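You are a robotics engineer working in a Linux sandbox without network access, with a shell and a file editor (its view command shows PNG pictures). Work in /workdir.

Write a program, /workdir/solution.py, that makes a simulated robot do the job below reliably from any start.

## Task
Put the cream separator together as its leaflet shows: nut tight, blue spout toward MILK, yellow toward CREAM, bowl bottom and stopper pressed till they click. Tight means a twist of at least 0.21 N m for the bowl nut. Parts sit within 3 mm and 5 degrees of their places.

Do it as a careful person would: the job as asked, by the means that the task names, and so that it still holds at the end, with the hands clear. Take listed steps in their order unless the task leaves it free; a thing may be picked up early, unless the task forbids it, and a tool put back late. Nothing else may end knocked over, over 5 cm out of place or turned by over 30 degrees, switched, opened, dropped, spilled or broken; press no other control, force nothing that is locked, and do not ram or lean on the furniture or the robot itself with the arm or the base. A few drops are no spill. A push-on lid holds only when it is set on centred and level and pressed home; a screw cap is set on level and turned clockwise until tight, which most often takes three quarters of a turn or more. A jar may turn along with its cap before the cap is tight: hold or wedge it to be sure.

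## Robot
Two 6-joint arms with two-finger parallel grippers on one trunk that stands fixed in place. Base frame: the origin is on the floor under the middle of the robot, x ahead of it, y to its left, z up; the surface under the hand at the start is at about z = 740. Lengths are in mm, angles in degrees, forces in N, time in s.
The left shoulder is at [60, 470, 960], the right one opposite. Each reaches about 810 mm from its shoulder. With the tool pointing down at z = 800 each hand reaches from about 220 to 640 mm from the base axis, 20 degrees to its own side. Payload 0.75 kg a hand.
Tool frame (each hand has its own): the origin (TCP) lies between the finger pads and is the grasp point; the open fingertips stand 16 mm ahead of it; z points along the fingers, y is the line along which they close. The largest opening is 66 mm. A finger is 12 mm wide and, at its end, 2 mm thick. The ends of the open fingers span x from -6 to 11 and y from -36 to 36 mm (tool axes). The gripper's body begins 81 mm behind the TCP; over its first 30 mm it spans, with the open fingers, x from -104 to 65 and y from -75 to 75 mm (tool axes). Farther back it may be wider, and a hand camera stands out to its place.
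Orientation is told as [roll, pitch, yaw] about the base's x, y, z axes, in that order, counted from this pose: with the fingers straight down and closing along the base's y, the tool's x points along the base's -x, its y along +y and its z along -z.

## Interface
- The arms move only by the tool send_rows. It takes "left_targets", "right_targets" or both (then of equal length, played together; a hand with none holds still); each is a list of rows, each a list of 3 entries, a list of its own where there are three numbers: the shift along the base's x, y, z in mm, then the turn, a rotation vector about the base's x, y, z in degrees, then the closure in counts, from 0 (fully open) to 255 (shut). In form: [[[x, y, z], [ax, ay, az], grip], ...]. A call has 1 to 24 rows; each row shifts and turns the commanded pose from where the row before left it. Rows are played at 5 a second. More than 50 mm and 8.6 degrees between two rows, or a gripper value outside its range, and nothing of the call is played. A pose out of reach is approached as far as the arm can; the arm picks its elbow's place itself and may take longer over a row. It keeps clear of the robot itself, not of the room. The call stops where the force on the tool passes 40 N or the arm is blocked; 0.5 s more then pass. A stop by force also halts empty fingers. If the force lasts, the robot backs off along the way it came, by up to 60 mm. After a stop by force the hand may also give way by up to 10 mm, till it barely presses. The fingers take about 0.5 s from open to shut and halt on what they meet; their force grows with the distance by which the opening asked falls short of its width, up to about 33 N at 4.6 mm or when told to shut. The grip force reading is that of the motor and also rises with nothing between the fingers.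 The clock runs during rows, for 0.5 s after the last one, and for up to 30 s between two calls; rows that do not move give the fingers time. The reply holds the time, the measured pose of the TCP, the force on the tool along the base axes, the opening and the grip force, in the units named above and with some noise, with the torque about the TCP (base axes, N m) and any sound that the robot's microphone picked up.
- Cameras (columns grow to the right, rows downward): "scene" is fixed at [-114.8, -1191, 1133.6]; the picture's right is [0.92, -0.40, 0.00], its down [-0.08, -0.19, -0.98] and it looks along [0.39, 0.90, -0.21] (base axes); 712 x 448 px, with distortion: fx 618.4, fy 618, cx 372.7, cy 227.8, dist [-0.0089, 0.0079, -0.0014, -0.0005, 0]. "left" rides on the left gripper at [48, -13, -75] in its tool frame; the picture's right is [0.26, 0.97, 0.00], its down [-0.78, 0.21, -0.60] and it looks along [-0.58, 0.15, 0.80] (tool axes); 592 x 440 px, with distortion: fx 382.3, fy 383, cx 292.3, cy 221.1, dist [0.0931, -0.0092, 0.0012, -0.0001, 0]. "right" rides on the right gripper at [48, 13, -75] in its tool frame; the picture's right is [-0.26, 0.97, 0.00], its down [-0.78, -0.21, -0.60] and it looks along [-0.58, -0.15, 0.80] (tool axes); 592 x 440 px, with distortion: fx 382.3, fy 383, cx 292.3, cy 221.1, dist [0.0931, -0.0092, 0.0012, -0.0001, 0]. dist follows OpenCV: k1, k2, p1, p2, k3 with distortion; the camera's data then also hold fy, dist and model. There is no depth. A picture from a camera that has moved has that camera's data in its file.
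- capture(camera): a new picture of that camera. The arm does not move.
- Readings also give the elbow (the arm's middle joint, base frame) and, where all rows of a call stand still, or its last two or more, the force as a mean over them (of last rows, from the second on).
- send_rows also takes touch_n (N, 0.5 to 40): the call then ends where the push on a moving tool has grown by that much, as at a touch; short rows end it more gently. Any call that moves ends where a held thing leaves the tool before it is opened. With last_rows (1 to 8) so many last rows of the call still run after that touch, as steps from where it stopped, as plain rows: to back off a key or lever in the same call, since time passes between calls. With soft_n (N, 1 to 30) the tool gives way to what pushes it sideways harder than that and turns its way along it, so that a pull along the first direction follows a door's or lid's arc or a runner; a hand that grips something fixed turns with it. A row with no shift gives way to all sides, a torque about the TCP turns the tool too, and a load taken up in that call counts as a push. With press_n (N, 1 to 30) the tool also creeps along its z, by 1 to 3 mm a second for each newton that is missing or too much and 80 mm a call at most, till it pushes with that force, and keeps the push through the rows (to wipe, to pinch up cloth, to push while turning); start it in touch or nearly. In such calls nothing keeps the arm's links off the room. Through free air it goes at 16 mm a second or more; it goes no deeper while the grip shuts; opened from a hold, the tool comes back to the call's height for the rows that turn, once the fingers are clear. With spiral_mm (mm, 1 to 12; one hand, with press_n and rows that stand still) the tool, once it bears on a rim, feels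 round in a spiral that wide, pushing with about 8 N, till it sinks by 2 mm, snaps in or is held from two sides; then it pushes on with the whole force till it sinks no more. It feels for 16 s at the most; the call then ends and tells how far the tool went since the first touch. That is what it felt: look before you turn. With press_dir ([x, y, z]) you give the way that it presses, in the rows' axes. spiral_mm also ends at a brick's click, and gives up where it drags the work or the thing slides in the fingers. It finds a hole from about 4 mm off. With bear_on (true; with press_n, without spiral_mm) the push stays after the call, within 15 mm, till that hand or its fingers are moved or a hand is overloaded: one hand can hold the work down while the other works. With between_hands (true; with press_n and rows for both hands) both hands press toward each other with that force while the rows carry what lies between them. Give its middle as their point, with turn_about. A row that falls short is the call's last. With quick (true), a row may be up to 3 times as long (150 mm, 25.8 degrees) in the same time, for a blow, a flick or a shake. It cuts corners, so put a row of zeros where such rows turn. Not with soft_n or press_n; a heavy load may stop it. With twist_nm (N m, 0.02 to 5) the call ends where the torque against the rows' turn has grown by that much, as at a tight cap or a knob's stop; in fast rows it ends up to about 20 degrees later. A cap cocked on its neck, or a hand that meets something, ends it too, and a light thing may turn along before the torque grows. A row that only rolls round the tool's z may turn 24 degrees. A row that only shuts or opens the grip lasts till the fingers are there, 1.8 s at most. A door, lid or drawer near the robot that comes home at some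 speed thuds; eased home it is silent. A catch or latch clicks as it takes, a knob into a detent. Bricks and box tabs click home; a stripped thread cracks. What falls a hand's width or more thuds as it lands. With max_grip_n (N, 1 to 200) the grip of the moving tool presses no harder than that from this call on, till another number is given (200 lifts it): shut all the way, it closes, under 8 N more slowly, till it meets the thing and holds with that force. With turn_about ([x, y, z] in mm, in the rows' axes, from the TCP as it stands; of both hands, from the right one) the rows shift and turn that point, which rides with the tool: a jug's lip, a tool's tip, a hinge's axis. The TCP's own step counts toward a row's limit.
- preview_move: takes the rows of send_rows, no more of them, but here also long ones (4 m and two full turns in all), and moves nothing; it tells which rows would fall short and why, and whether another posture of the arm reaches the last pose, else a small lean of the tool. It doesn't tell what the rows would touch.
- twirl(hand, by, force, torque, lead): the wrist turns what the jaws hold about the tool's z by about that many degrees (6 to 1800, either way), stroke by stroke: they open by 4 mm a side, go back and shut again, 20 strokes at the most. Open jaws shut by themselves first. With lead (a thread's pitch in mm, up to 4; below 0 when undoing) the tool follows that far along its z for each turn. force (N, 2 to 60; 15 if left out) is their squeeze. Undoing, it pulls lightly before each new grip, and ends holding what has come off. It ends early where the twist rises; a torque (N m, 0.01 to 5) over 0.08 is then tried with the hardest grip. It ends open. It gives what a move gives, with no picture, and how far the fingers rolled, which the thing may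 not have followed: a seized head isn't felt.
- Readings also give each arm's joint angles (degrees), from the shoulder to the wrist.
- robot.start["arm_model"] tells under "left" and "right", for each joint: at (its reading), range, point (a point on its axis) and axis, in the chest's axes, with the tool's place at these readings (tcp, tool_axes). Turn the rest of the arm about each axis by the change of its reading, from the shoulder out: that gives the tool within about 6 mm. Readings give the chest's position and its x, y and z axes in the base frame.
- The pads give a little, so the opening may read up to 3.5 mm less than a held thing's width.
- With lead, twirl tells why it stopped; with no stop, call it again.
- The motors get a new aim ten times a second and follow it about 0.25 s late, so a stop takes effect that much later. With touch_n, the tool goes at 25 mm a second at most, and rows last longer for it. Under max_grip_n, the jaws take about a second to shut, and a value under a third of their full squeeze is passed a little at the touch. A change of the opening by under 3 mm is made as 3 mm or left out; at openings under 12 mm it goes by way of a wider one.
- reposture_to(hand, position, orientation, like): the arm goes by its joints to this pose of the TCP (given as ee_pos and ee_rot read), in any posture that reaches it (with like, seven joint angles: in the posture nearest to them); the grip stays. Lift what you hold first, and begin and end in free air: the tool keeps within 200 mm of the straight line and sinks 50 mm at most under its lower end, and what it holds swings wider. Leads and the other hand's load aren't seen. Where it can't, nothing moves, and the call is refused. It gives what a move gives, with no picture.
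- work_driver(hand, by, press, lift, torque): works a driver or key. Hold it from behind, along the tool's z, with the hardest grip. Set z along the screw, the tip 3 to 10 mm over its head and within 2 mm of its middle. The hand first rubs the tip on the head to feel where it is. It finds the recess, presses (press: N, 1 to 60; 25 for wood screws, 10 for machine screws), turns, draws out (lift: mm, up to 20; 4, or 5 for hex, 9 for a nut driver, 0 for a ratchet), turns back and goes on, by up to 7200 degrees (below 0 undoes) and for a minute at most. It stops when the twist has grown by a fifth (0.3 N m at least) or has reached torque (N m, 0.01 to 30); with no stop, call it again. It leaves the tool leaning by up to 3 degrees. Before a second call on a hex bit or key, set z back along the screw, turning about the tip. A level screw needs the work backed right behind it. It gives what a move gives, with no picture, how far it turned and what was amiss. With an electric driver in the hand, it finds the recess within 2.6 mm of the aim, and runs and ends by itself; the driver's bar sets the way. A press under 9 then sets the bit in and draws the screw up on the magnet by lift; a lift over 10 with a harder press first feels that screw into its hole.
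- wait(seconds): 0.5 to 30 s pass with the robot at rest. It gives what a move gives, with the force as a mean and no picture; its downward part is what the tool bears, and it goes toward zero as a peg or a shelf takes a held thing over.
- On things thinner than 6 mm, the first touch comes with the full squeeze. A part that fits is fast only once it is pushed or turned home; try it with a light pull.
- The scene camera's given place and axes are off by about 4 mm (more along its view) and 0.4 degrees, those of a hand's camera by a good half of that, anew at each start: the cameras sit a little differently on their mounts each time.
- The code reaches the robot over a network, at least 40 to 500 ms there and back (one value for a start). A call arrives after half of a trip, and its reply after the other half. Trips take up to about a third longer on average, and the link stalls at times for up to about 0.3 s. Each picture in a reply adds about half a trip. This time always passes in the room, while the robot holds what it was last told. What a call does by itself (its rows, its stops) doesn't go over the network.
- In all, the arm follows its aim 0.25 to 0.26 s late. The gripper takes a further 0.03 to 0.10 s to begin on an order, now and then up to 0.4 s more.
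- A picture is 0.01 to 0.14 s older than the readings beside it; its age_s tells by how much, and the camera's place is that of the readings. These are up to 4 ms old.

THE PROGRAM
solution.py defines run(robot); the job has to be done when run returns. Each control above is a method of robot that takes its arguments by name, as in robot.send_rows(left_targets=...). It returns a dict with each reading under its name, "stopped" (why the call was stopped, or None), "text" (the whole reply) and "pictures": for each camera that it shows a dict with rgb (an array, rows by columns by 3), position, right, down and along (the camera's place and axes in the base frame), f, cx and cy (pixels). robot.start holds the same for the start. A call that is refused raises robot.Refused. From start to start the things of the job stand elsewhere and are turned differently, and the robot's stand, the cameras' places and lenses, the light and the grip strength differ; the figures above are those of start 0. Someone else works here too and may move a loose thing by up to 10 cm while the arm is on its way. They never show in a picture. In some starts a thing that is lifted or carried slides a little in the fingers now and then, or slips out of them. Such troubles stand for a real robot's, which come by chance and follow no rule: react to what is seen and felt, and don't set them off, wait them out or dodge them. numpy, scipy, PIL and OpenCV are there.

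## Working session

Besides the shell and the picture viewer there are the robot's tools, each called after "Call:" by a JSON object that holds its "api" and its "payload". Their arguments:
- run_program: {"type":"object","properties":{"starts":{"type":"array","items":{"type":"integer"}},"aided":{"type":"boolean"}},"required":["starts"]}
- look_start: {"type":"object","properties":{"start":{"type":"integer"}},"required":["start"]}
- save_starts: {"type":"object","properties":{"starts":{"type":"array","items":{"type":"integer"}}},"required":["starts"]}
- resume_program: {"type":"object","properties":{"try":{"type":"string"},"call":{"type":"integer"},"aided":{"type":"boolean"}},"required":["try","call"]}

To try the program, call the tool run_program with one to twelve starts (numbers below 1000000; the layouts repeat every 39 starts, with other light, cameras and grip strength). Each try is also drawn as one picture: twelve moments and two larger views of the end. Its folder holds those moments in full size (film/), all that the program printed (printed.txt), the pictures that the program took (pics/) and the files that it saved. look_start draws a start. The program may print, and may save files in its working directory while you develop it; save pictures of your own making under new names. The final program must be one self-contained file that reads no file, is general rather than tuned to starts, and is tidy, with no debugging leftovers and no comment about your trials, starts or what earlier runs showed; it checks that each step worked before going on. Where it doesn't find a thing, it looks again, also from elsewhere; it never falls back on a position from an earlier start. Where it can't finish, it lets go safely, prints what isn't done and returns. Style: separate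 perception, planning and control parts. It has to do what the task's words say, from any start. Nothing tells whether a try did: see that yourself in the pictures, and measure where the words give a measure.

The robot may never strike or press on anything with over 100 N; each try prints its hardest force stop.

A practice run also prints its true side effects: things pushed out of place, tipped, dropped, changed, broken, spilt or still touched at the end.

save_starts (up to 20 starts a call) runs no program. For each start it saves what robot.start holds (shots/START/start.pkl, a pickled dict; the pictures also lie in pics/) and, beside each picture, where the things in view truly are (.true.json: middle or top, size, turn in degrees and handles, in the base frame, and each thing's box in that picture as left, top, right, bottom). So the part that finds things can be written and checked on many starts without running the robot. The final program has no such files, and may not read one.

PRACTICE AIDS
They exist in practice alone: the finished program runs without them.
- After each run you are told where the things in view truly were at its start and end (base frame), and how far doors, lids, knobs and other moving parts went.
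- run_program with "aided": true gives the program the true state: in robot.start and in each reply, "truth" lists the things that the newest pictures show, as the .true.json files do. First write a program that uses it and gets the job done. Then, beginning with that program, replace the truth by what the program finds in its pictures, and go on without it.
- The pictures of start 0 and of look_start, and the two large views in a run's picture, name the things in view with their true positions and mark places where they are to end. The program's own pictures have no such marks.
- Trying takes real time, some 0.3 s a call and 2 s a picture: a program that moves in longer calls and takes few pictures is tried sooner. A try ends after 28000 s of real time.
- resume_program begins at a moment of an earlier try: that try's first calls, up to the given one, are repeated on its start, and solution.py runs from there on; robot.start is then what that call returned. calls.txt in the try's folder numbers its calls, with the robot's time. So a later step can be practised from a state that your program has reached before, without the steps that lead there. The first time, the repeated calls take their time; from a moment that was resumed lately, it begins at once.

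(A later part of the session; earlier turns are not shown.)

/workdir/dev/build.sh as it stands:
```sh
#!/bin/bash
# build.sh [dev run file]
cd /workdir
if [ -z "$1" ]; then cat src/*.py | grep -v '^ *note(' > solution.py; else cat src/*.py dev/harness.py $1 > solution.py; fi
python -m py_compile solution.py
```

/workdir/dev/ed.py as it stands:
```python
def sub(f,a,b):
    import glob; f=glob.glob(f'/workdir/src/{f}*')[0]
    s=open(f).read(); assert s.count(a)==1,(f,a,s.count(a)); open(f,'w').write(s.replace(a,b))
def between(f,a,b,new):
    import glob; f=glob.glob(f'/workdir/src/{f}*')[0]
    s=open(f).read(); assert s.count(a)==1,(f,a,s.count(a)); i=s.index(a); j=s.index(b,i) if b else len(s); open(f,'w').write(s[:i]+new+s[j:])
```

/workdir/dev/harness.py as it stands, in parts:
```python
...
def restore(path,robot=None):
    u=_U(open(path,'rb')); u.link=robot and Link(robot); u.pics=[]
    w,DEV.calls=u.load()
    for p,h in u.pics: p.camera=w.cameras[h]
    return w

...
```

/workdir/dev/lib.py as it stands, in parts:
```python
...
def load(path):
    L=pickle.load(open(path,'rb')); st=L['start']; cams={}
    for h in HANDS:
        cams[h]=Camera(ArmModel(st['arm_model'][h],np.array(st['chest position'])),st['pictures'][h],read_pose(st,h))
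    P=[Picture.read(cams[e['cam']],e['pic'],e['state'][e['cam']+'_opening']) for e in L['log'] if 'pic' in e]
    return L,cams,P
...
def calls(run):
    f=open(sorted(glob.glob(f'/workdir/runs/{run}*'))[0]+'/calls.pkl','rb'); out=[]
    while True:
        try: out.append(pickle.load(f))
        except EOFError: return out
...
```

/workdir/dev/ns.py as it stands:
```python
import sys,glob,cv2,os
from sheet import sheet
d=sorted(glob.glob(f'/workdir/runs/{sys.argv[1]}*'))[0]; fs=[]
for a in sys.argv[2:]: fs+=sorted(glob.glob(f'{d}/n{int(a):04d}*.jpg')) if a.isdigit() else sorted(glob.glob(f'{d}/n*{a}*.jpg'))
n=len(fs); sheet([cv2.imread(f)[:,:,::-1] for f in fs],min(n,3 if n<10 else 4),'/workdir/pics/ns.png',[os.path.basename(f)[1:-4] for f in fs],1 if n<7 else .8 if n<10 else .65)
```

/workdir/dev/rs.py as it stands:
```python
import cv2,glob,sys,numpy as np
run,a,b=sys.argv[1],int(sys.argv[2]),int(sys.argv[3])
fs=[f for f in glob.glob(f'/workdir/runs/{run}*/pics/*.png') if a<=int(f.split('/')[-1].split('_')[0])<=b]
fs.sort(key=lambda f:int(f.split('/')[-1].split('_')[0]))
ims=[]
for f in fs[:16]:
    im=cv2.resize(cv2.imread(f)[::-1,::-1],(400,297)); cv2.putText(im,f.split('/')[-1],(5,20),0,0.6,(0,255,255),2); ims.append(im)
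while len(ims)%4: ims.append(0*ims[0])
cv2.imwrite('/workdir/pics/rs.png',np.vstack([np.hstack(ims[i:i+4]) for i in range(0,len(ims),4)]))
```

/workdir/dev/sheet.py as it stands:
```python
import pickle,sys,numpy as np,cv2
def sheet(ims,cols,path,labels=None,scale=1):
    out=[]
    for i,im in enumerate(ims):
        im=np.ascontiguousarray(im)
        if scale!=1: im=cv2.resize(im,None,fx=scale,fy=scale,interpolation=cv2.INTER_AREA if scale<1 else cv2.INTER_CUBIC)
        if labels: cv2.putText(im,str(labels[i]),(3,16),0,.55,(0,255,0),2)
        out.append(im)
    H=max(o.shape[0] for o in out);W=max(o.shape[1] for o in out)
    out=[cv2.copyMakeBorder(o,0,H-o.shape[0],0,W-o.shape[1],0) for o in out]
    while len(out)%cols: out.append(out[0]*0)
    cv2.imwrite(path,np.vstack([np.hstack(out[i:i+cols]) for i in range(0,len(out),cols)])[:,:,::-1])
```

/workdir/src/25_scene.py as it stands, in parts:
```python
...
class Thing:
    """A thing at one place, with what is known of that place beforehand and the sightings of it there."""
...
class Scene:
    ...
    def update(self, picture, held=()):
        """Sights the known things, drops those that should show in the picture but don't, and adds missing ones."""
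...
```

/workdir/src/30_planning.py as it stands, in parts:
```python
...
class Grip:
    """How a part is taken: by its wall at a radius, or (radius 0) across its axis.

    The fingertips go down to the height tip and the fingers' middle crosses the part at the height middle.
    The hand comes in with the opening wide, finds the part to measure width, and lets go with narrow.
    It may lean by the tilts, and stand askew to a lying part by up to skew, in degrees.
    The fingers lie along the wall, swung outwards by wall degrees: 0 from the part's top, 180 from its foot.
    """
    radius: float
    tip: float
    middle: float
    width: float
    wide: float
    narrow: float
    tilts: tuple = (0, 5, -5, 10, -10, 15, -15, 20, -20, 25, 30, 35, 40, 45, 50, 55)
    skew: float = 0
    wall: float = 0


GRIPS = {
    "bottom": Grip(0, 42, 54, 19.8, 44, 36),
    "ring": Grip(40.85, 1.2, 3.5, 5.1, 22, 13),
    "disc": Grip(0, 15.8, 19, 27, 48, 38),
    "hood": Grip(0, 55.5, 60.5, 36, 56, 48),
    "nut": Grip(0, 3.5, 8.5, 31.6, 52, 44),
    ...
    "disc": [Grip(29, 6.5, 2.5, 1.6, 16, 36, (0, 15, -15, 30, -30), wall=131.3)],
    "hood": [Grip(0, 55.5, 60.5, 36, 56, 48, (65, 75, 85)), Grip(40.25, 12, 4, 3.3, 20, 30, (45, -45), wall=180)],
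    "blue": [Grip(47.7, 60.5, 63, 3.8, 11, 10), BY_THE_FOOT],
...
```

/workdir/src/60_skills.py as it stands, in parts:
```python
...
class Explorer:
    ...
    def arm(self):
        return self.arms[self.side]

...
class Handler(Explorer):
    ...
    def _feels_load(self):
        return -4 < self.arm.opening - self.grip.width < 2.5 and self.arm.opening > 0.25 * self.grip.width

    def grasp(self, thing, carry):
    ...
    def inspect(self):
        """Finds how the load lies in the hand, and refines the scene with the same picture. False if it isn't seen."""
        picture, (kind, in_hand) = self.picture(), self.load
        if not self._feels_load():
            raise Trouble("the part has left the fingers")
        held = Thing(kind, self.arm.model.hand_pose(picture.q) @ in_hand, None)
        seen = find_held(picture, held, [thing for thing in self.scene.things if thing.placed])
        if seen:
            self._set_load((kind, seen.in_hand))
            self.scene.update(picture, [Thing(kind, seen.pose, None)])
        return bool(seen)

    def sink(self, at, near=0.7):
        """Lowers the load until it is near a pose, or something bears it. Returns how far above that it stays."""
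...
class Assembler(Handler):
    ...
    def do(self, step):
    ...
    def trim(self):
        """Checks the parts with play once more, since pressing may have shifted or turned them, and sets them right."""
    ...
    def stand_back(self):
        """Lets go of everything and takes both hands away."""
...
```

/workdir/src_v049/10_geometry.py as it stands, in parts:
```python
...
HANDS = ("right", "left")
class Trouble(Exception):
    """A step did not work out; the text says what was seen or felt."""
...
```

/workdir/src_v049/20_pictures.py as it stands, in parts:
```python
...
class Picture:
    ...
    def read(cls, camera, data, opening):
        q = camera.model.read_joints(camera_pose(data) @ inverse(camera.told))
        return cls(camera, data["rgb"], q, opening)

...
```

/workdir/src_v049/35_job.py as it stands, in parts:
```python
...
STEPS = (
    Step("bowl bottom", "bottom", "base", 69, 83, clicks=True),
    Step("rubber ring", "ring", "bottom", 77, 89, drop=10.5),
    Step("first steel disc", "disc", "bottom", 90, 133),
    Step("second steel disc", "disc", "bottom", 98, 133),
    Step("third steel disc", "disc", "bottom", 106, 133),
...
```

```bash
cd /workdir; export OMP_NUM_THREADS=1; python - <<'E'
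exec(open('dev/ed.py').read())
sub('30',''', Grip(40.25, 12, 4, 3.3, 20, 30, (45, -45), wall=180)]''',''']''')
E
cat > dev/e19.py <<'E'


CASES=(('049_start256',4,369,4),('049_start247',13,762,13))
def run(robot):
    import glob
    for name,k,n,last in CASES:
        f=open(f'/workdir/runs/{name}/calls.pkl','rb')
        for _ in range(n): r=pickle.load(f)
        st=r[3].get('state',r[3])
        if all(np.allclose(st[h+'_ee_pos'],robot.start[h+'_ee_pos'],atol=3) for h in HANDS): break
    else: return print('no case')
    w=restore(f'/workdir/runs/{name}/ck_step{k}.pkl',robot)
    try:
        for step in STEPS[k:last+1]: w.do(step)
        if last==13: w.trim()
    except Trouble as t: print(t)
    w.stand_back()
E
dev/build.sh dev/e19.py
```

```text
(no output)
```

Call:
{"api": "resume_program", "payload": {"try": "049_start256", "call": 369}}

```text
start 256: the program ran to its end; ended at 1253 s after 202 calls; force stops 0; side effects: none; picture: runs/050_start256/film.png
truly, at the start (base frame, mm): rubber ring middle [282.0, 116.0, 751.0], turned -94.0 degrees; steel disc middle [402.0, 24.0, 751.0], turned -115.0 degrees; steel disc middle [398.0, 163.0, 751.0], turned -37.0 degrees; steel disc middle [353.0, 286.0, 751.0], turned 162.0 degrees; brass top disc middle [515.0, 282.0, 751.0], turned -54.0 degrees; bowl hood middle [694.0, 235.0, 772.0], turned -42.0 degrees; blue milk spout middle [296.0, -264.0, 772.0], turned 90.0 degrees; yellow cream spout middle [510.0, -285.0, 766.0], turned -83.0 degrees; float chamber middle [320.0, -422.0, 759.0], turned -87.0 degrees; orange float middle [564.0, -130.0, 752.0], turned 66.0 degrees; milk can middle [489.0, -462.0, 779.0], turned 78.0 degrees; bowl bottom middle [524.0, 72.0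, 786.0], turned 86.0 degrees; bowl nut middle [293.0, -30.0, 747.0], turned -174.0 degrees; can stopper middle [533.0, -25.0, 750.0], turned 50.0 degrees; stopper holder middle [260.0, -100.0, 751.0], turned -90.0 degrees; ring rest middle [282.0, 116.0, 744.0], turned -94.0 degrees
truly, at the end (base frame, mm): 
third steel disc: the part isn't where it was
third steel disc: the fingers closed to 0.0 mm
third steel disc: the fingers closed to 0.0 mm
third steel disc: the fingers closed to 0.0 mm
third steel disc: the fingers closed to 0.0 mm
third steel disc: the fingers closed to 0.0 mm
third steel disc: the fingers closed to 0.0 mm
third steel disc: the fingers closed to 0.0 mm
third steel disc: the fingers closed to 0.0 mm
third steel disc: the fingers closed to 0.0 mm
gave up on the third steel disc
```

```bash
cd /workdir; export OMP_NUM_THREADS=1; head -60 runs/050_start256/notes.txt | cut -c1-200; ls runs/050_start256/*.jpg | head -30 | xargs -n1 basename | tr '\n' ' '; python dev/ns.py 050_start256 before_grip
```

```text
[369] checkpoint step4 call=369 t=463.97
[369] ==== third steel disc 
[369] search missing=['disc'] spot=[ 230. -270.  745.]
[371] searched missing=['disc']
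[371] astray s=[]
[371] search missing=['disc'] spot=[580. 430. 745.]
[374] searched missing=['disc']
[374] astray s=[]
[377] astray s=[(0.79, array([ 424., -103.,  862.]), array([-0.23, -0.01, -0.97]))]
[379] astray s=[(0.65, array([464., -26., 763.]), array([ 0.01,  0.04, -1.  ])), (0.68, array([464., -27., 765.]), array([ 0.03,  0.07, -1.  ]))]
[379] room kind=stopper now=4.19 then=4.19
[379] plan direct=inf relay=12.15 side=None tilt=None
[379] move kind=disc start=[463.64 -26.06 763.43] to=[386.79 263.18 768.49] side=left cost=7.72
[382] before grip there=True fresh=False s=0.65 share=0.76 off=[0.   0.01 0.   0.   0.   0.  ] votes=0.00
[382] TROUBLE why=the part isn't where it was
[383] search missing=['disc'] spot=[455.   5. 745.]
[385] searched missing=['disc']
[385] astray s=[(0.75, array([464., -25., 763.]), array([ 0.,  0., -1.]))]
[387] astray s=[(0.78, array([464., -25., 763.]), array([-0.  ,  0.01, -1.  ])), (0.75, array([464., -25., 763.]), array([ 0.,  0., -1.]))]
[387] room kind=stopper now=4.18 then=4.18
[387] plan direct=inf relay=12.16 side=None tilt=None
[387] move kind=disc start=[464.1  -25.31 762.79] to=[386.79 263.18 768.49] side=left cost=7.74
[390] before grip there=True fresh=True s=0.67 share=0.94 off=[-0.05 -0.07 -0.47 -0.1  -0.12 -0.  ] votes=0.00
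[393] before grip there=True fresh=True s=0.68 share=0.91 off=[-0.01  0.02 -0.09 -0.    0.03 -0.  ] votes=0.00
[396] at grip miss=[-0.26 -0.88  0.65  0.03  0.05 -0.07]
[397] closed miss=[-0.15 -1.53  0.14 -0.26  0.12 -0.07] opening=0.00 width=1.60 f=[-1.8  3.1  1.8]
[397] TROUBLE why=the fingers closed to 0.0 mm
[403] search missing=['disc'] spot=[455.   5. 745.]
[405] searched missing=['disc']
[405] astray s=[(0.72, array([464., -25., 763.]), array([ 0.  ,  0.01, -1.  ]))]
[407] astray s=[(0.78, array([464., -26., 763.]), array([-0.  ,  0.01, -1.  ])), (0.72, array([464., -25., 763.]), array([ 0.  ,  0.01, -1.  ]))]
[407] room kind=stopper now=4.18 then=4.18
[407] plan direct=inf relay=12.17 side=None tilt=None
[407] move kind=disc start=[463.99 -25.51 762.69] to=[386.79 263.18 768.49] side=left cost=7.75
[410] before grip there=True fresh=True s=0.68 share=0.92 off=[-0.02 -0.04 -0.37 -0.19  0.1  -0.  ] votes=0.00
[413] before grip there=True fresh=True s=0.69 share=0.92 off=[ 0.04  0.04 -0.09 -0.04  0.05 -0.  ] votes=0.00
[416] at grip miss=[-0.43  0.4   0.6   0.08 -0.13  0.  ]
[417] closed miss=[0.61 1.41 0.08 0.22 0.04 0.01] opening=0.00 width=1.60 f=[-2.2  3.7  1.8]
[417] TROUBLE why=the fingers closed to 0.0 mm
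[423] search missing=['disc'] spot=[455.   5. 745.]
[425] searched missing=['disc']
[425] astray s=[(0.73, array([465., -24., 763.]), array([ 0.,  0., -1.]))]
[427] astray s=[(0.78, array([466., -24., 763.]), array([ 0.,  0., -1.])), (0.73, array([465., -24., 763.]), array([ 0.,  0., -1.]))]
[427] room kind=stopper now=4.21 then=4.21
[427] plan direct=inf relay=12.17 side=None tilt=None
[427] move kind=disc start=[465.66 -24.37 762.61] to=[386.79 263.18 768.49] side=left cost=7.76
[430] before grip there=True fresh=True s=0.67 share=0.92 off=[-0.01 -0.02 -0.29 -0.12  0.13 -0.  ] votes=0.00
[433] before grip there=True fresh=True s=0.68 share=0.92 off=[ 0.03  0.02 -0.06 -0.01  0.07 -0.  ] votes=0.00
[436] at grip miss=[ 0.51  0.95 -0.86  0.11  0.   -0.01]
[437] closed miss=[ 0.27  0.17 -0.91 -0.04  0.25 -0.1 ] opening=0.00 width=1.60 f=[-1.3  2.7  0.6]
[437] TROUBLE why=the fingers closed to 0.0 mm
[443] search missing=['disc'] spot=[355. -20. 745.]
[445] searched missing=['disc']
[445] astray s=[(0.7, array([465., -25., 763.]), array([ 0.  ,  0.01, -1.  ]))]
[447] astray s=[(0.78, array([466., -25., 763.]), array([ 0.,  0., -1.])), (0.7, array([465., -25., 763.]), array([ 0.  ,  0.01, -1.  ]))]
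[447] room kind=stopper now=4.24 then=4.24
[447] plan direct=inf relay=12.18 side=None tilt=None
[447] move kind=disc start=[465.53 -24.81 762.52] to=[386.79 263.18 768.49] side=left cost=7.76
[450] before grip there=True fresh=True s=0.67 share=0.91 off=[ 0.04  0.03 -0.21 -0.17  0.18 -0.  ] votes=0.00
[453] before grip there=True fresh=True s=0.69 share=0.92 off=[ 0.06  0.01 -0.06 -0.03  0.08 -0.  ] votes=0.00
n0371_searched.jpg n0374_searched.jpg n0377_astray.jpg n0379_astray.jpg n0382_before_grip.jpg n0385_astray.jpg n0385_searched.jpg n0387_astray.jpg n0390_before_grip.jpg n0393_before_grip.jpg n0405_astray.jpg n0405_searched.jpg n0407_astray.jpg n0410_before_grip.jpg n0413_before_grip.jpg n0425_astray.jpg n0425_searched.jpg n0427_astray.jpg n0430_before_grip.jpg n0433_before_grip.jpg n0445_astray.jpg n0445_searched.jpg n0447_astray.jpg n0450_before_grip.jpg n0453_before_grip.jpg n0466_astray.jpg n0466_searched.jpg n0468_astray.jpg n0471_before_grip.jpg n0474_before_grip.jpg 
```

View /workdir/pics/ns.png

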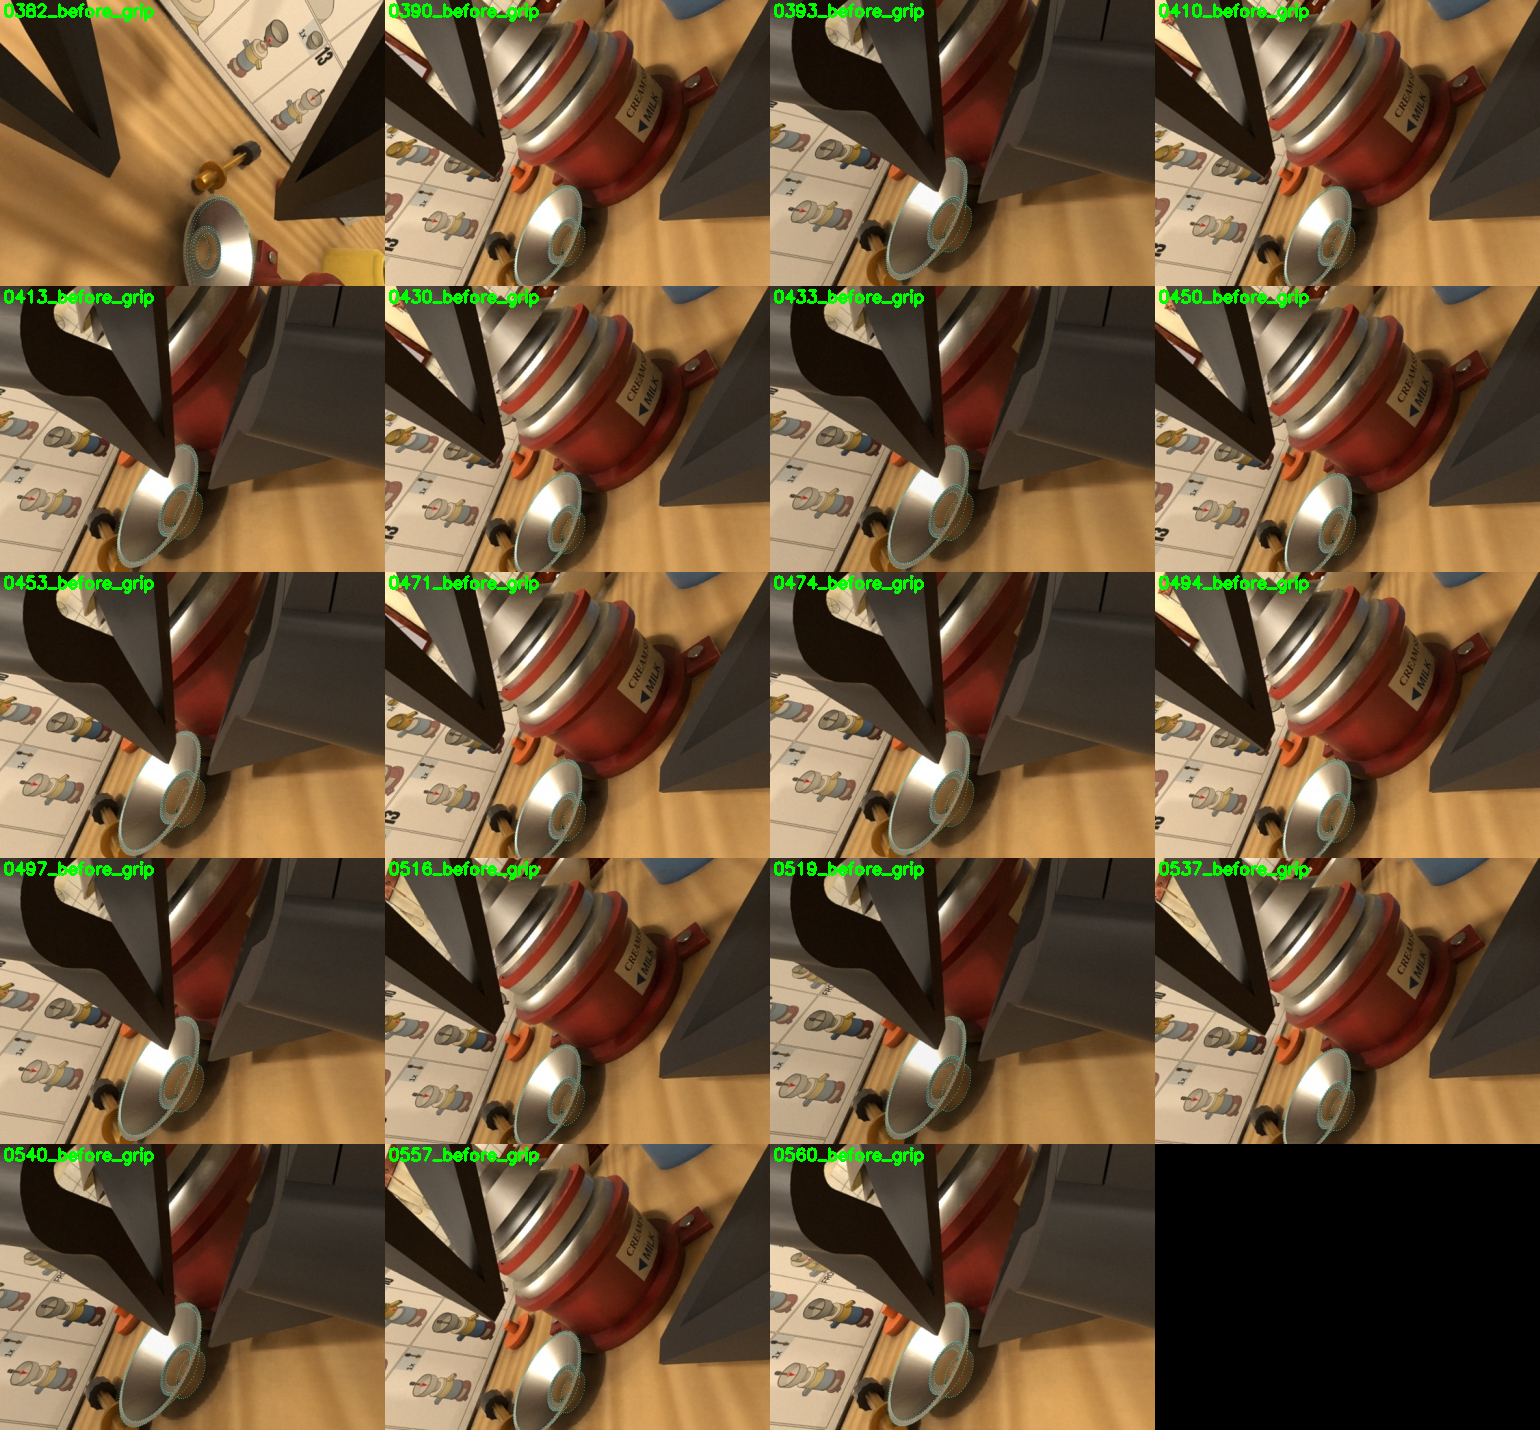

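```bash
cd /workdir; export OMP_NUM_THREADS=1; python - <<'E'
exec(open('dev/ed.py').read())
sub('30','''    wall: float = 0

''','''    wall: float = 0

    @property
    def thin(self):
        """Whether the wall sinks so far into the pads that the opening doesn't tell of it."""
        return self.width < 2

''')
sub('60','''        return -4 < self.arm.opening - self.grip.width < 2.5 and self.arm.opening > 0.25 * self.grip.width
''','''        opening, width = self.arm.opening, self.grip.width
        return -4 < opening - width < 2.5 and (opening > 0.25 * width or self.grip.thin)
''')
sub('60','''            self.scene.update(picture, [Thing(kind, seen.pose, None)])
        return bool(seen)''','''            self.scene.update(picture, [Thing(kind, seen.pose, None)])
        elif self.grip.thin:
            raise Trouble("the part doesn't show in the hand")
        return bool(seen)''')
E
dev/build.sh dev/e19.py
```

```text
(no output)
```

Call:
{"api": "resume_program", "payload": {"try": "049_start256", "call": 369}}

```text
start 256: the program ran to its end; ended at 998 s after 125 calls; force stops 0; side effects: none; picture: runs/051_start256/film.png
truly, at the start (base frame, mm): rubber ring middle [282.0, 116.0, 751.0], turned -94.0 degrees; steel disc middle [402.0, 24.0, 751.0], turned -115.0 degrees; steel disc middle [398.0, 163.0, 751.0], turned -37.0 degrees; steel disc middle [353.0, 286.0, 751.0], turned 162.0 degrees; brass top disc middle [515.0, 282.0, 751.0], turned -54.0 degrees; bowl hood middle [694.0, 235.0, 772.0], turned -42.0 degrees; blue milk spout middle [296.0, -264.0, 772.0], turned 90.0 degrees; yellow cream spout middle [510.0, -285.0, 766.0], turned -83.0 degrees; float chamber middle [320.0, -422.0, 759.0], turned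 -87.0 degrees; orange float middle [564.0, -130.0, 752.0], turned 66.0 degrees; milk can middle [489.0, -462.0, 779.0], turned 78.0 degrees; bowl bottom middle [524.0, 72.0, 786.0], turned 86.0 degrees; bowl nut middle [293.0, -30.0, 747.0], turned -174.0 degrees; can stopper middle [533.0, -25.0, 750.0], turned 50.0 degrees; stopper holder middle [260.0, -100.0, 751.0], turned -90.0 degrees; ring rest middle [282.0, 116.0, 744.0], turned -94.0 degrees
truly, at the end (base frame, mm): rubber ring middle [420.0, -100.0, 820.0], turned -35.0 degrees; steel disc middle [421.0, -100.0, 841.0], turned -130.0 degrees; steel disc middle [421.0, -100.0, 857.0], turned 135.0 degrees; steel disc middle [420.0, -100.0, 849.0], turned 122.0 degrees; bowl hood middle [694.0, 235.0, 772.0], turned -42.0 degrees; blue milk spout middle [296.0, -264.0, 772.0], turned 90.0 degrees; yellow cream spout middle [510.0, -285.0, 766.0], turned -83.0 degrees; float chamber middle [320.0, -422.0, 759.0], turned -87.0 degrees; orange float middle [564.0, -130.0, 752.0], turned 66.0 degrees; milk can middle [489.0, -462.0, 779.0], turned 78.0 degrees; bowl bottom middle [420.0, -100.0, 855.0], turned 71.0 degrees; bowl nut middle [293.0, -30.0, 747.0], turned -174.0 degrees; can stopper middle [533.0, -25.0, 750.0], turned 50.0 degrees
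third steel disc: the part isn't where it was
third steel disc: the left arm: stopped in row 5 (left hand): the held thing left the tool; the commanded pose is now the measured one
```

Call:
{"api": "resume_program", "payload": {"try": "049_start247", "call": 762}}

```text
start 247: the program ran to its end; ended at 1269 s after 213 calls; force stops 0; side effects: none; picture: runs/052_start247/film.png
truly, at the start (base frame, mm): rubber ring middle [280.0, 289.0, 751.0], turned -72.0 degrees; steel disc middle [393.0, 128.0, 751.0], turned -71.0 degrees; steel disc middle [404.0, 241.0, 751.0], turned -98.0 degrees; steel disc middle [726.0, 294.0, 751.0], turned -11.0 degrees; brass top disc middle [488.0, 368.0, 751.0], turned -121.0 degrees; bowl hood middle [516.0, 179.0, 772.0], turned 21.0 degrees; blue milk spout middle [323.0, -135.0, 772.0], turned 79.0 degrees; yellow cream spout middle [505.0, -171.0, 766.0], turned 147.0 degrees; float chamber middle [324.0, -307.0, 759.0], turned -96.0 degrees; orange float middle [517.0, 60.0, 752.0], turned -88.0 degrees; milk can middle [480.0, -357.0, 779.0], turned -167.0 degrees; bowl bottom middle [284.0, 98.0, 786.0], turned -99.0 degrees; bowl nut middle [385.0, 325.0, 747.0], turned -180.0 degrees; can stopper middle [593.0, -51.0, 750.0], turned -9.0 degrees; stopper holder middle [260.0, 0.0, 751.0], turned -90.0 degrees; ring rest middle [280.0, 289.0, 744.0], turned -72.0 degrees
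truly, at the end (base frame, mm): blue milk spout middle [419.0, 24.0, 830.0], turned -88.0 degrees; yellow cream spout middle [420.0, -24.0, 882.0], turned -87.0 degrees; float chamber middle [418.0, -1.0, 921.0], turned -142.0 degrees; milk can middle [419.0, -2.0, 968.0], turned -163.0 degrees; can stopper middle [419.0, -2.0, 987.0], turned 123.0 degrees; ring rest middle [280.0, 289.0, 744.0], turned -72.0 degrees
stopper: the part doesn't go down to its seat
stopper: the right arm: stopped in row 24 (right hand): the held thing left the tool; the commanded pose is now the measured one
```

```bash
cd /workdir; export OMP_NUM_THREADS=1; grep -v "searched\|astray s=\[\]" runs/051_start256/notes.txt | cut -c1-190 | head -70; echo; grep -v "searched\|astray s=\[\]\| in miss\|entry\|down z" runs/052_start247/notes.txt | cut -c1-190 | head -110
```

```text
[369] checkpoint step4 call=369 t=0.42
[369] ==== third steel disc 
[369] search missing=['disc'] spot=[ 230. -270.  745.]
[371] search missing=['disc'] spot=[580. 430. 745.]
[377] astray s=[(0.77, array([ 424., -103.,  863.]), array([-0.24, -0.01, -0.97]))]
[379] astray s=[(0.66, array([464., -26., 763.]), array([ 0.01,  0.04, -1.  ])), (0.66, array([464., -26., 765.]), array([ 0.02,  0.06, -1.  ]))]
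[379] room kind=stopper now=4.19 then=4.19
[379] plan direct=inf relay=12.16 side=None tilt=None
[379] move kind=disc start=[463.57 -25.99 763.06] to=[386.79 263.18 768.49] side=left cost=7.73
[382] before grip there=True fresh=False s=0.66 share=0.87 off=[ 0.    0.01  0.    0.   -0.   -0.  ] votes=0.00
[382] TROUBLE why=the part isn't where it was
[383] search missing=['disc'] spot=[455.   5. 745.]
[385] astray s=[(0.74, array([464., -25., 763.]), array([ 0.,  0., -1.]))]
[387] astray s=[(0.78, array([464., -26., 763.]), array([-0.,  0., -1.])), (0.74, array([464., -25., 763.]), array([ 0.,  0., -1.]))]
[387] room kind=stopper now=4.19 then=4.19
[387] plan direct=inf relay=12.18 side=None tilt=None
[387] move kind=disc start=[463.69 -25.49 762.73] to=[386.79 263.18 768.49] side=left cost=7.75
[390] before grip there=True fresh=True s=0.68 share=0.91 off=[-0.03 -0.05 -0.34 -0.07 -0.04 -0.  ] votes=0.00
[393] before grip there=True fresh=True s=0.70 share=0.91 off=[ 0.   -0.02 -0.14  0.03  0.02  0.  ] votes=0.00
[399] at grip miss=[-0.26  1.61  0.22  0.06 -0.3   0.  ]
[400] closed miss=[-0.36  1.81  0.52  0.06 -0.3   0.  ] opening=0.00 width=1.60 f=[ 1.9 -4.  -0.7]
[402] held scores=[0.69 0.69] moved=[ 0.32  1.38 -0.13 -1.34 -0.26  0.01]
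[405] held scores=[0.64 0.64] moved=[ 0.01  0.07 -0.04  0.08 -0.04  0.01]
[408] in miss=[ 0.68  0.31 -1.07  0.21 -0.49 -0.08] f=[-3.4  1.5  4.6]
[415] gone kind=disc s=0.04 share=0.97
[415] plan direct=4.42 relay=False side=left tilt=30.00
[418] before grip there=True fresh=True s=0.79 share=0.87 off=[-0.03 -0.15 -0.01  0.   -0.   -0.  ] votes=0.00
[421] before grip there=True fresh=True s=0.77 share=0.91 off=[-0.04 -0.1   0.    0.   -0.   -0.  ] votes=0.00
[424] at grip miss=[-0.16  0.09  0.73 -0.15  0.12 -0.08]
[425] closed miss=[-0.04  1.07  0.33  0.06 -0.05  0.02] opening=25.70 width=27 f=[-0.2 -2.1  1.8]
[427] held scores=[0.73 0.73] moved=[ 0.13 -0.49 -0.06 -0.1  -0.04 -0.  ]
[428] reply stopped=stopped in row 5 (left hand): the held thing left the tool; the commanded pose is now the measured one
[428] TROUBLE why=the left arm: stopped in row 5 (left hand): the held thing left the tool; the commanded pose is now the measured one
[434] search missing=['disc'] spot=[405. 230. 745.]
[436] room kind=stopper now=4.18 then=4.18
[436] plan direct=4.35 relay=0.55 side=left tilt=30.00
[436] move kind=disc start=[452.34 206.91 740.  ] to=[352.03  14.93 740.  ] side=left cost=0.07
[438] before grip there=True fresh=True s=0.63 share=0.91 off=[ 0.02  0.08  0.01  0.   -0.    0.  ] votes=0.00
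[441] before grip there=True fresh=True s=0.65 share=0.92 off=[-0.03 -0.09  0.01 -0.    0.   -0.  ] votes=0.00
[444] at grip miss=[ 0.49 -0.25 -0.42  0.07 -0.1   0.  ]
[445] closed miss=[ 0.98 -0.59 -0.41 -0.02 -0.05  0.1 ] opening=25.40 width=27 f=[-2.5  1.5  0.1]
[447] held scores=[0.62 0.62] moved=[ 0.15 -0.19  0.2  -0.09 -0.01  0.  ]
[449] held scores=[0.65 0.65] moved=[ 0.01  0.01  0.06 -0.02 -0.01  0.  ]
[452] in miss=[-0.28  0.37  0.34 -0.05  0.05 -0.17] f=[-1.4  2.   4.8]
[459] plan direct=0.48 relay=False side=right tilt=5.00
[463] before grip there=True fresh=True s=0.70 share=0.93 off=[-0.07 -0.02  0.    0.   -0.   -0.  ] votes=0.00
[466] before grip there=True fresh=True s=0.69 share=0.96 off=[-0.03  0.02 -0.01  0.   -0.   -0.  ] votes=0.00
[470] at grip miss=[ 0.31 -0.83 -0.86 -0.17 -0.01  0.04]
[471] closed miss=[-1.48 -1.59 -0.93 -0.55  0.49  0.02] opening=25.70 width=27 f=[-1.  -3.4  4.2]
[473] held scores=[0.63 0.63] moved=[-1.41 -1.7   0.26  0.05 -0.26  0.  ]
[475] held scores=[0.57 0.57] moved=[-0.    0.02 -0.05 -0.09  0.12  0.  ]
[476] down z=168.00 miss=[ 0.11 -0.35  1.08 -0.15  0.29  0.1 ] f=[ 3.3  2.  -0.5]
[477] down z=141.00 miss=[ 0.23 -0.8   1.3  -0.05 -0.04  0.08] f=[0.7 0.5 0.5]
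[478] held scores=[0.57 0.57] moved=[ 0.01  0.02  0.04  0.07 -0.08  0.  ]
[481] entry miss=[-0.73  0.03 -0.98  0.1  -0.05  0.03] f=[ 5.   3.7 -1.3]
[482] in miss=[-0.51  0.12 -0.79  0.12 -0.04 -0.03] f=[-1.6 -1.9 -0.5]
[483] in miss=[-0.62  0.4  12.78 -0.02  0.11  0.11] f=[-0.8  0.   2.7]
[484] in miss=[-0.76  0.71  4.09  0.21 -0.09  0.08] f=[-0.8 -0.2  1.7]
[485] in miss=[-0.51  0.2   0.38  0.14 -0.02 -0.11] f=[-2.1 -1.2  6.8]
[492] near s=[(0.51, np.float64(0.73), array([0.7, 1.2, 0.2])), (0.51, np.float64(0.73), array([0.7, 1.2, 0.3])), (0.21, np.float64(0.58), array([ 0.7,  1.4, -7.8]))]
[492] seated off=[ 0.72  1.24  0.16 -0.11 -0.03 -0.  ]

[762] checkpoint step13 call=762 t=856.48
[762] ==== stopper 
[762] plan direct=9.67 relay=7.71 side=right tilt=75.00
[765] before grip there=True fresh=True s=0.68 share=0.55 off=[ 0.01 -0.02  0.02 -0.    0.   -0.03] votes=0.00
[768] before grip there=True fresh=True s=0.76 share=0.45 off=[ 0.02  0.02  0.04  0.05  0.   -0.02] votes=0.00
[771] at grip miss=[-0.14  0.47  0.77 -0.1   0.44 -0.11]
[772] closed miss=[ 0.91 -0.11  1.11  0.02  0.36 -0.13] opening=6.50 width=8 f=[-2.  -0.9  0.7]
[774] held scores=[0.74 0.75] moved=[ 0.01 -2.02 -0.13  0.12  0.   -0.  ]
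[776] held scores=[0.64 0.64] moved=[-0.01 -0.04  0.03 -0.3  -0.05  0.  ]
[780] held hidden 
[787] held hidden 
[793] held hidden 
[801] held hidden 
[805] held hidden 
[812] held hidden 
[816] held hidden 
[824] held hidden 
[831] held hidden 
[837] held hidden 
[845] held hidden 
[849] held hidden 
[853] held hidden 
[859] held hidden 
[868] TROUBLE why=the part doesn't go down to its seat
[873] held scores=[0.71 0.71] moved=[ 0.97 -0.07  0.01 -0.02 -0.98  0.01]
[874] reply stopped=stopped in row 24 (right hand): the held thing left the tool; the commanded pose is now the measured one
[880] seated off=None
[882] near s=[(0.27, np.float64(0.99), array([ 0.5, -0.2, -0.5]))]
[882] seated off=None
[884] near s=[(0.12, np.float64(1.0), array([ 0.7, -0.8,  2.8]))]
[884] seated off=None
[884] search missing=['stopper'] spot=[ 405. -145.  745.]
[886] plan direct=2.41 relay=False side=right tilt=80.00
[888] before grip there=True fresh=True s=0.60 share=0.42 off=[-0.22 -0.14  0.53  0.    0.01  0.25] votes=0.00
[891] before grip there=True fresh=True s=0.58 share=0.43 off=[-0.12  0.13  0.89  0.1   0.45 -0.03] votes=0.00
[896] at grip miss=[-0.28  1.32  0.39 -0.02  0.05  0.12]
[897] closed miss=[-0.61  1.64  0.32 -0.    0.15  0.12] opening=18.70 width=18.40 f=[-4.3 -2.8  1.3]
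[899] held scores=[0.66 0.66] moved=[ 0.37 -0.14  1.03  0.18  0.87 -0.01]
[902] held scores=[0.54 0.64] moved=[-2.08  3.46 -0.03  2.6   1.55 -0.04]
[906] held scores=[0.72 0.72] moved=[ 0.06  0.01  0.    0.05 -0.04  0.  ]
[917] near s=[(0.45, np.float64(0.36), array([0.7, 0.4, 0.7]))]
[917] seated off=[ 0.68  0.43  0.74 -5.58 -0.48 -0.02]
[919] near s=[(0.56, np.float64(1.0), array([2.1, 0.3, 4.4]))]
[919] seated off=[2.11 0.34 4.41 0.62 0.21 0.  ]
[926] poked z=295.48 miss=[-0.7   1.33 -1.63  0.17  0.29  0.21] f=[4.3 6.1 2.3]
[927] push F=8 z=292.85 f=[ 1.8  3.  12.9]
[928] reply heard=snap
[928] push F=14 z=292.74 f=[ 1.  -0.3 14.5]
[933] near s=[(0.81, np.float64(0.32), array([2.3, 1.6, 2.2]))]
[933] seated off=[ 2.33  1.61  2.21  1.01 -0.73  0.01]
[939] stack kind=blue s=[(0.69, np.float64(0.25), array([-1.8,  0.4,  0.1])), (0.7, np.float64(0.26), array([-1.3, -0.1, -0. ]))]
[939] stack kind=yellow s=[(0.85, np.float64(0.23), array([2.2, 0.4, 0.1])), (0.64, np.float64(0.23), array([ 2.7, -0. , -0.1]))]
[939] stack kind=chamber s=[(0.65, np.float64(0.54), array([ 4. ,  0.5, -0.1])), (0.74, np.float64(0.56), array([ 4.3,  0.8, -0. ]))]
[939] stack kind=can s=[(0.62, np.float64(0.96), array([ 1.9,  0.8, -0. ])), (0.72, np.float64(0.96), array([1.8, 1.4, 0.2]))]
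[939] checked 
[939] checked2 
[939] misses blue=[0.42 1.11 3.  ] yellow=[2.13 1.11 0.75] chamber=[ 3.22  0.96 -0.  ] float=[ 5.09 -0.29 -0.  ] can=[2.65 1.17 0.  ]
[942] before grip there=True fresh=True s=0.74 share=0.44 off=[ 0.12 -0.08  0.01 -0.04  0.1   0.  ] votes=0.00
[945] before grip there=True fresh=True s=0.67 share=0.21 off=[ 0.03  0.06 -0.11  0.12  0.09 -0.  ] votes=0.00
[950] at grip miss=[-0.32 -0.18 -0.63  0.07  0.22 -0.16]
[951] closed miss=[-0.52 -0.18 -0.53  0.07  0.22 -0.16] opening=20.20 width=22 f=[ 3.7 -3.9 -0.2]
[952] held hidden 
[959] centred at=[ -2.28  -0.06 188.93] aim=[ -2.02   0.51 190.98] f=[ 4.7 -6.1 -0.6]
[962] centred at=[ -1.32   0.97 193.15] aim=[ -0.82   0.61 190.98] f=[-4.5  5.4 -3.9]
[973] stack kind=blue s=[(0.67, np.float64(0.22), array([-0.4, -1. , -0.1])), (0.68, np.float64(0.26), array([-0.3, -1.1, -0.1]))]
[973] stack kind=yellow s=[(0.83, np.float64(0.22), array([-3.8, -0.8,  0.1])), (0.58, np.float64(0.23), array([-3.9, -1.2, -0.2]))]
[973] stack kind=chamber s=[(0.69, np.float64(0.54), array([-5.4, -2. ,  0. ])), (0.69, np.float64(0.55), array([-5.4, -1.7, -0.1]))]
[973] stack kind=can s=[(0.67, np.float64(0.95), array([-3.9, -3.3,  0.1])), (0.72, np.float64(0.96), array([-4.2, -2.4,  0. ]))]
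[973] checked 
[973] checked2 
[973] misses blue=[0.2  0.06 2.  ] yellow=[-1.57  0.1   3.25] chamber=[-2.08 -0.92 -0.  ] float=[-0.22 -2.16 -0.  ] can=[-1.3  -1.68  0.  ]
```

```bash
cd /workdir; export OMP_NUM_THREADS=1; sed -n 8,62p runs/052_start247/notes.txt | cut -c1-150; ls runs/052_start247/pics | grep png | head -24 | tr '\n' ' '
```

```text
[774] held scores=[0.74 0.75] moved=[ 0.01 -2.02 -0.13  0.12  0.   -0.  ]
[776] held scores=[0.64 0.64] moved=[-0.01 -0.04  0.03 -0.3  -0.05  0.  ]
[777] down z=274.00 miss=[-1.53 -1.05 -1.64 -0.49  0.34  0.05] f=[1.  0.8 1.1]
[778] down z=246.00 miss=[-0.8   1.66 -0.31 -0.3   0.05  0.23] f=[-0.1  0.9  0.3]
[779] down z=224.00 miss=[-0.02  0.38 -0.5  -0.22 -0.11  0.08] f=[0.1 2.5 0.9]
[780] held hidden 
[784] entry miss=[-0.23  0.17  1.16  0.12 -0.02 -0.11] f=[-1.1 -0.2  2.9]
[785] in miss=[-0.53  1.66  6.51 -0.28 -0.87  0.48] f=[-2.8  0.6  8.5]
[787] held hidden 
[790] entry miss=[-0.2  -0.7   0.72  0.09 -0.02  0.08] f=[0.8 2.1 0.7]
[791] in miss=[-0.37  0.81  6.77  0.2  -0.91  0.49] f=[-2.6 -0.3  7.6]
[793] held hidden 
[798] entry miss=[-0.45 -0.2  -0.43  0.12  0.08 -0.21] f=[-1.3 -4.2  0.6]
[799] in miss=[-0.55  0.47  6.69 -0.05 -0.73  0.25] f=[-1.4  1.5  8.7]
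[801] held hidden 
[802] entry miss=[ 1.2  -0.3   0.62  0.21  0.27 -0.1 ] f=[-1.2 -2.7  2.1]
[803] in miss=[-0.46  1.23  6.13 -0.27 -0.45  0.5 ] f=[-2.3 -0.2  6.8]
[805] held hidden 
[809] entry miss=[ 0.71 -0.63  0.76  0.29 -0.18  0.04] f=[ 0.7  5.1 -0.1]
[810] in miss=[ 0.73  0.58  7.09  0.29 -0.61  0.4 ] f=[-2.3 -1.   5.6]
[812] held hidden 
[813] entry miss=[ 0.59 -1.41  0.86  0.39 -0.01  0.13] f=[0.6 6.1 0.7]
[814] in miss=[-0.28 -0.3   6.64  0.5  -0.7   0.25] f=[-0.7 -1.4  6.3]
[816] held hidden 
[821] entry miss=[ 1.92 -0.42  0.75 -0.02 -0.19  0.1 ] f=[-0.7  1.   5.2]
[822] in miss=[-0.81  2.23  6.15 -0.38 -0.64  0.61] f=[-3.3 -4.3  8.6]
[824] held hidden 
[828] entry miss=[ 1.18 -0.42  0.28  0.07 -0.12  0.37] f=[1.5 5.2 0.7]
[829] in miss=[-0.31  0.37  5.93  0.17 -0.27  0.43] f=[-1.4  1.7  8. ]
[831] held hidden 
[834] entry miss=[-1.48 -1.28  0.08 -0.09 -0.19  0.08] f=[-2.3 -4.8  2.8]
[835] in miss=[-1.08 -0.1   6.5  -0.2  -0.69  0.37] f=[-2.  -1.3 10.7]
[837] held hidden 
[842] entry miss=[ 0.7  -0.57  0.19  0.31  0.13 -0.04] f=[-1.8  0.2  2.2]
[843] in miss=[ 1.54 -0.18  7.28  0.07 -0.65  0.24] f=[-2.7  0.4 10.3]
[845] held hidden 
[846] entry miss=[ 0.51 -2.2   0.53  0.33  0.12 -0.06] f=[1.1 6.4 0.2]
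[847] in miss=[-0.22 -0.26  6.38  0.27 -0.41  0.5 ] f=[-3.6 -3.2  7.8]
[849] held hidden 
[850] entry miss=[ 1.84  0.35  0.62  0.26  0.16 -0.21] f=[-1.5 -2.7  1.2]
[851] in miss=[ 0.13  3.01  6.67 -0.42 -0.83  0.62] f=[-3.3  0.2  8.5]
[853] held hidden 
[856] entry miss=[-1.09  0.83 -0.14  0.24 -0.06 -0.33] f=[2.1 5.2 1.1]
[857] in miss=[-1.03  1.71  6.68 -0.35 -1.39  0.75] f=[-0.7 -0.4 10.6]
[859] held hidden 
[866] entry miss=[ 1.71  0.72  0.89 -0.07 -0.49  0.09] f=[-3.3 -0.1  5. ]
[867] in miss=[ 1.23  1.45  6.49 -0.26 -0.67  0.69] f=[-4.1  1.9 11.1]
[868] TROUBLE why=the part doesn't go down to its seat
[873] held scores=[0.71 0.71] moved=[ 0.97 -0.07  0.01 -0.02 -0.98  0.01]
[874] reply stopped=stopped in row 24 (right hand): the held thing left the tool; the commanded pose is now the measured one
[880] seated off=None
[882] near s=[(0.27, np.float64(0.99), array([ 0.5, -0.2, -0.5]))]
[882] seated off=None
[884] near s=[(0.12, np.float64(1.0), array([ 0.7, -0.8,  2.8]))]
[884] seated off=None
1004_left.png 1023_left.png 1026_right.png 811_right.png 814_right.png 817_right.png 823_right.png 825_right.png 829_right.png 836_right.png 842_right.png 851_right.png 855_right.png 862_right.png 866_right.png 874_right.png 881_right.png 887_right.png 895_right.png 899_right.png 903_right.png 909_right.png 924_right.png 931_right.png 
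```

```bash
cd /workdir; export OMP_NUM_THREADS=1; python dev/rs.py 052_start247 811 851; python - <<'E'
import cv2
a=cv2.imread('/workdir/pics/rs.png'); b=[cv2.resize(cv2.imread(f'/workdir/runs/052_start247/{n}_held.jpg'),(800,594)) for n in ('n0774','n0776')]
import numpy as np
cv2.imwrite('/workdir/pics/rs.png',np.vstack([a,np.hstack(b)]))
E
```

```text
(no output)
```

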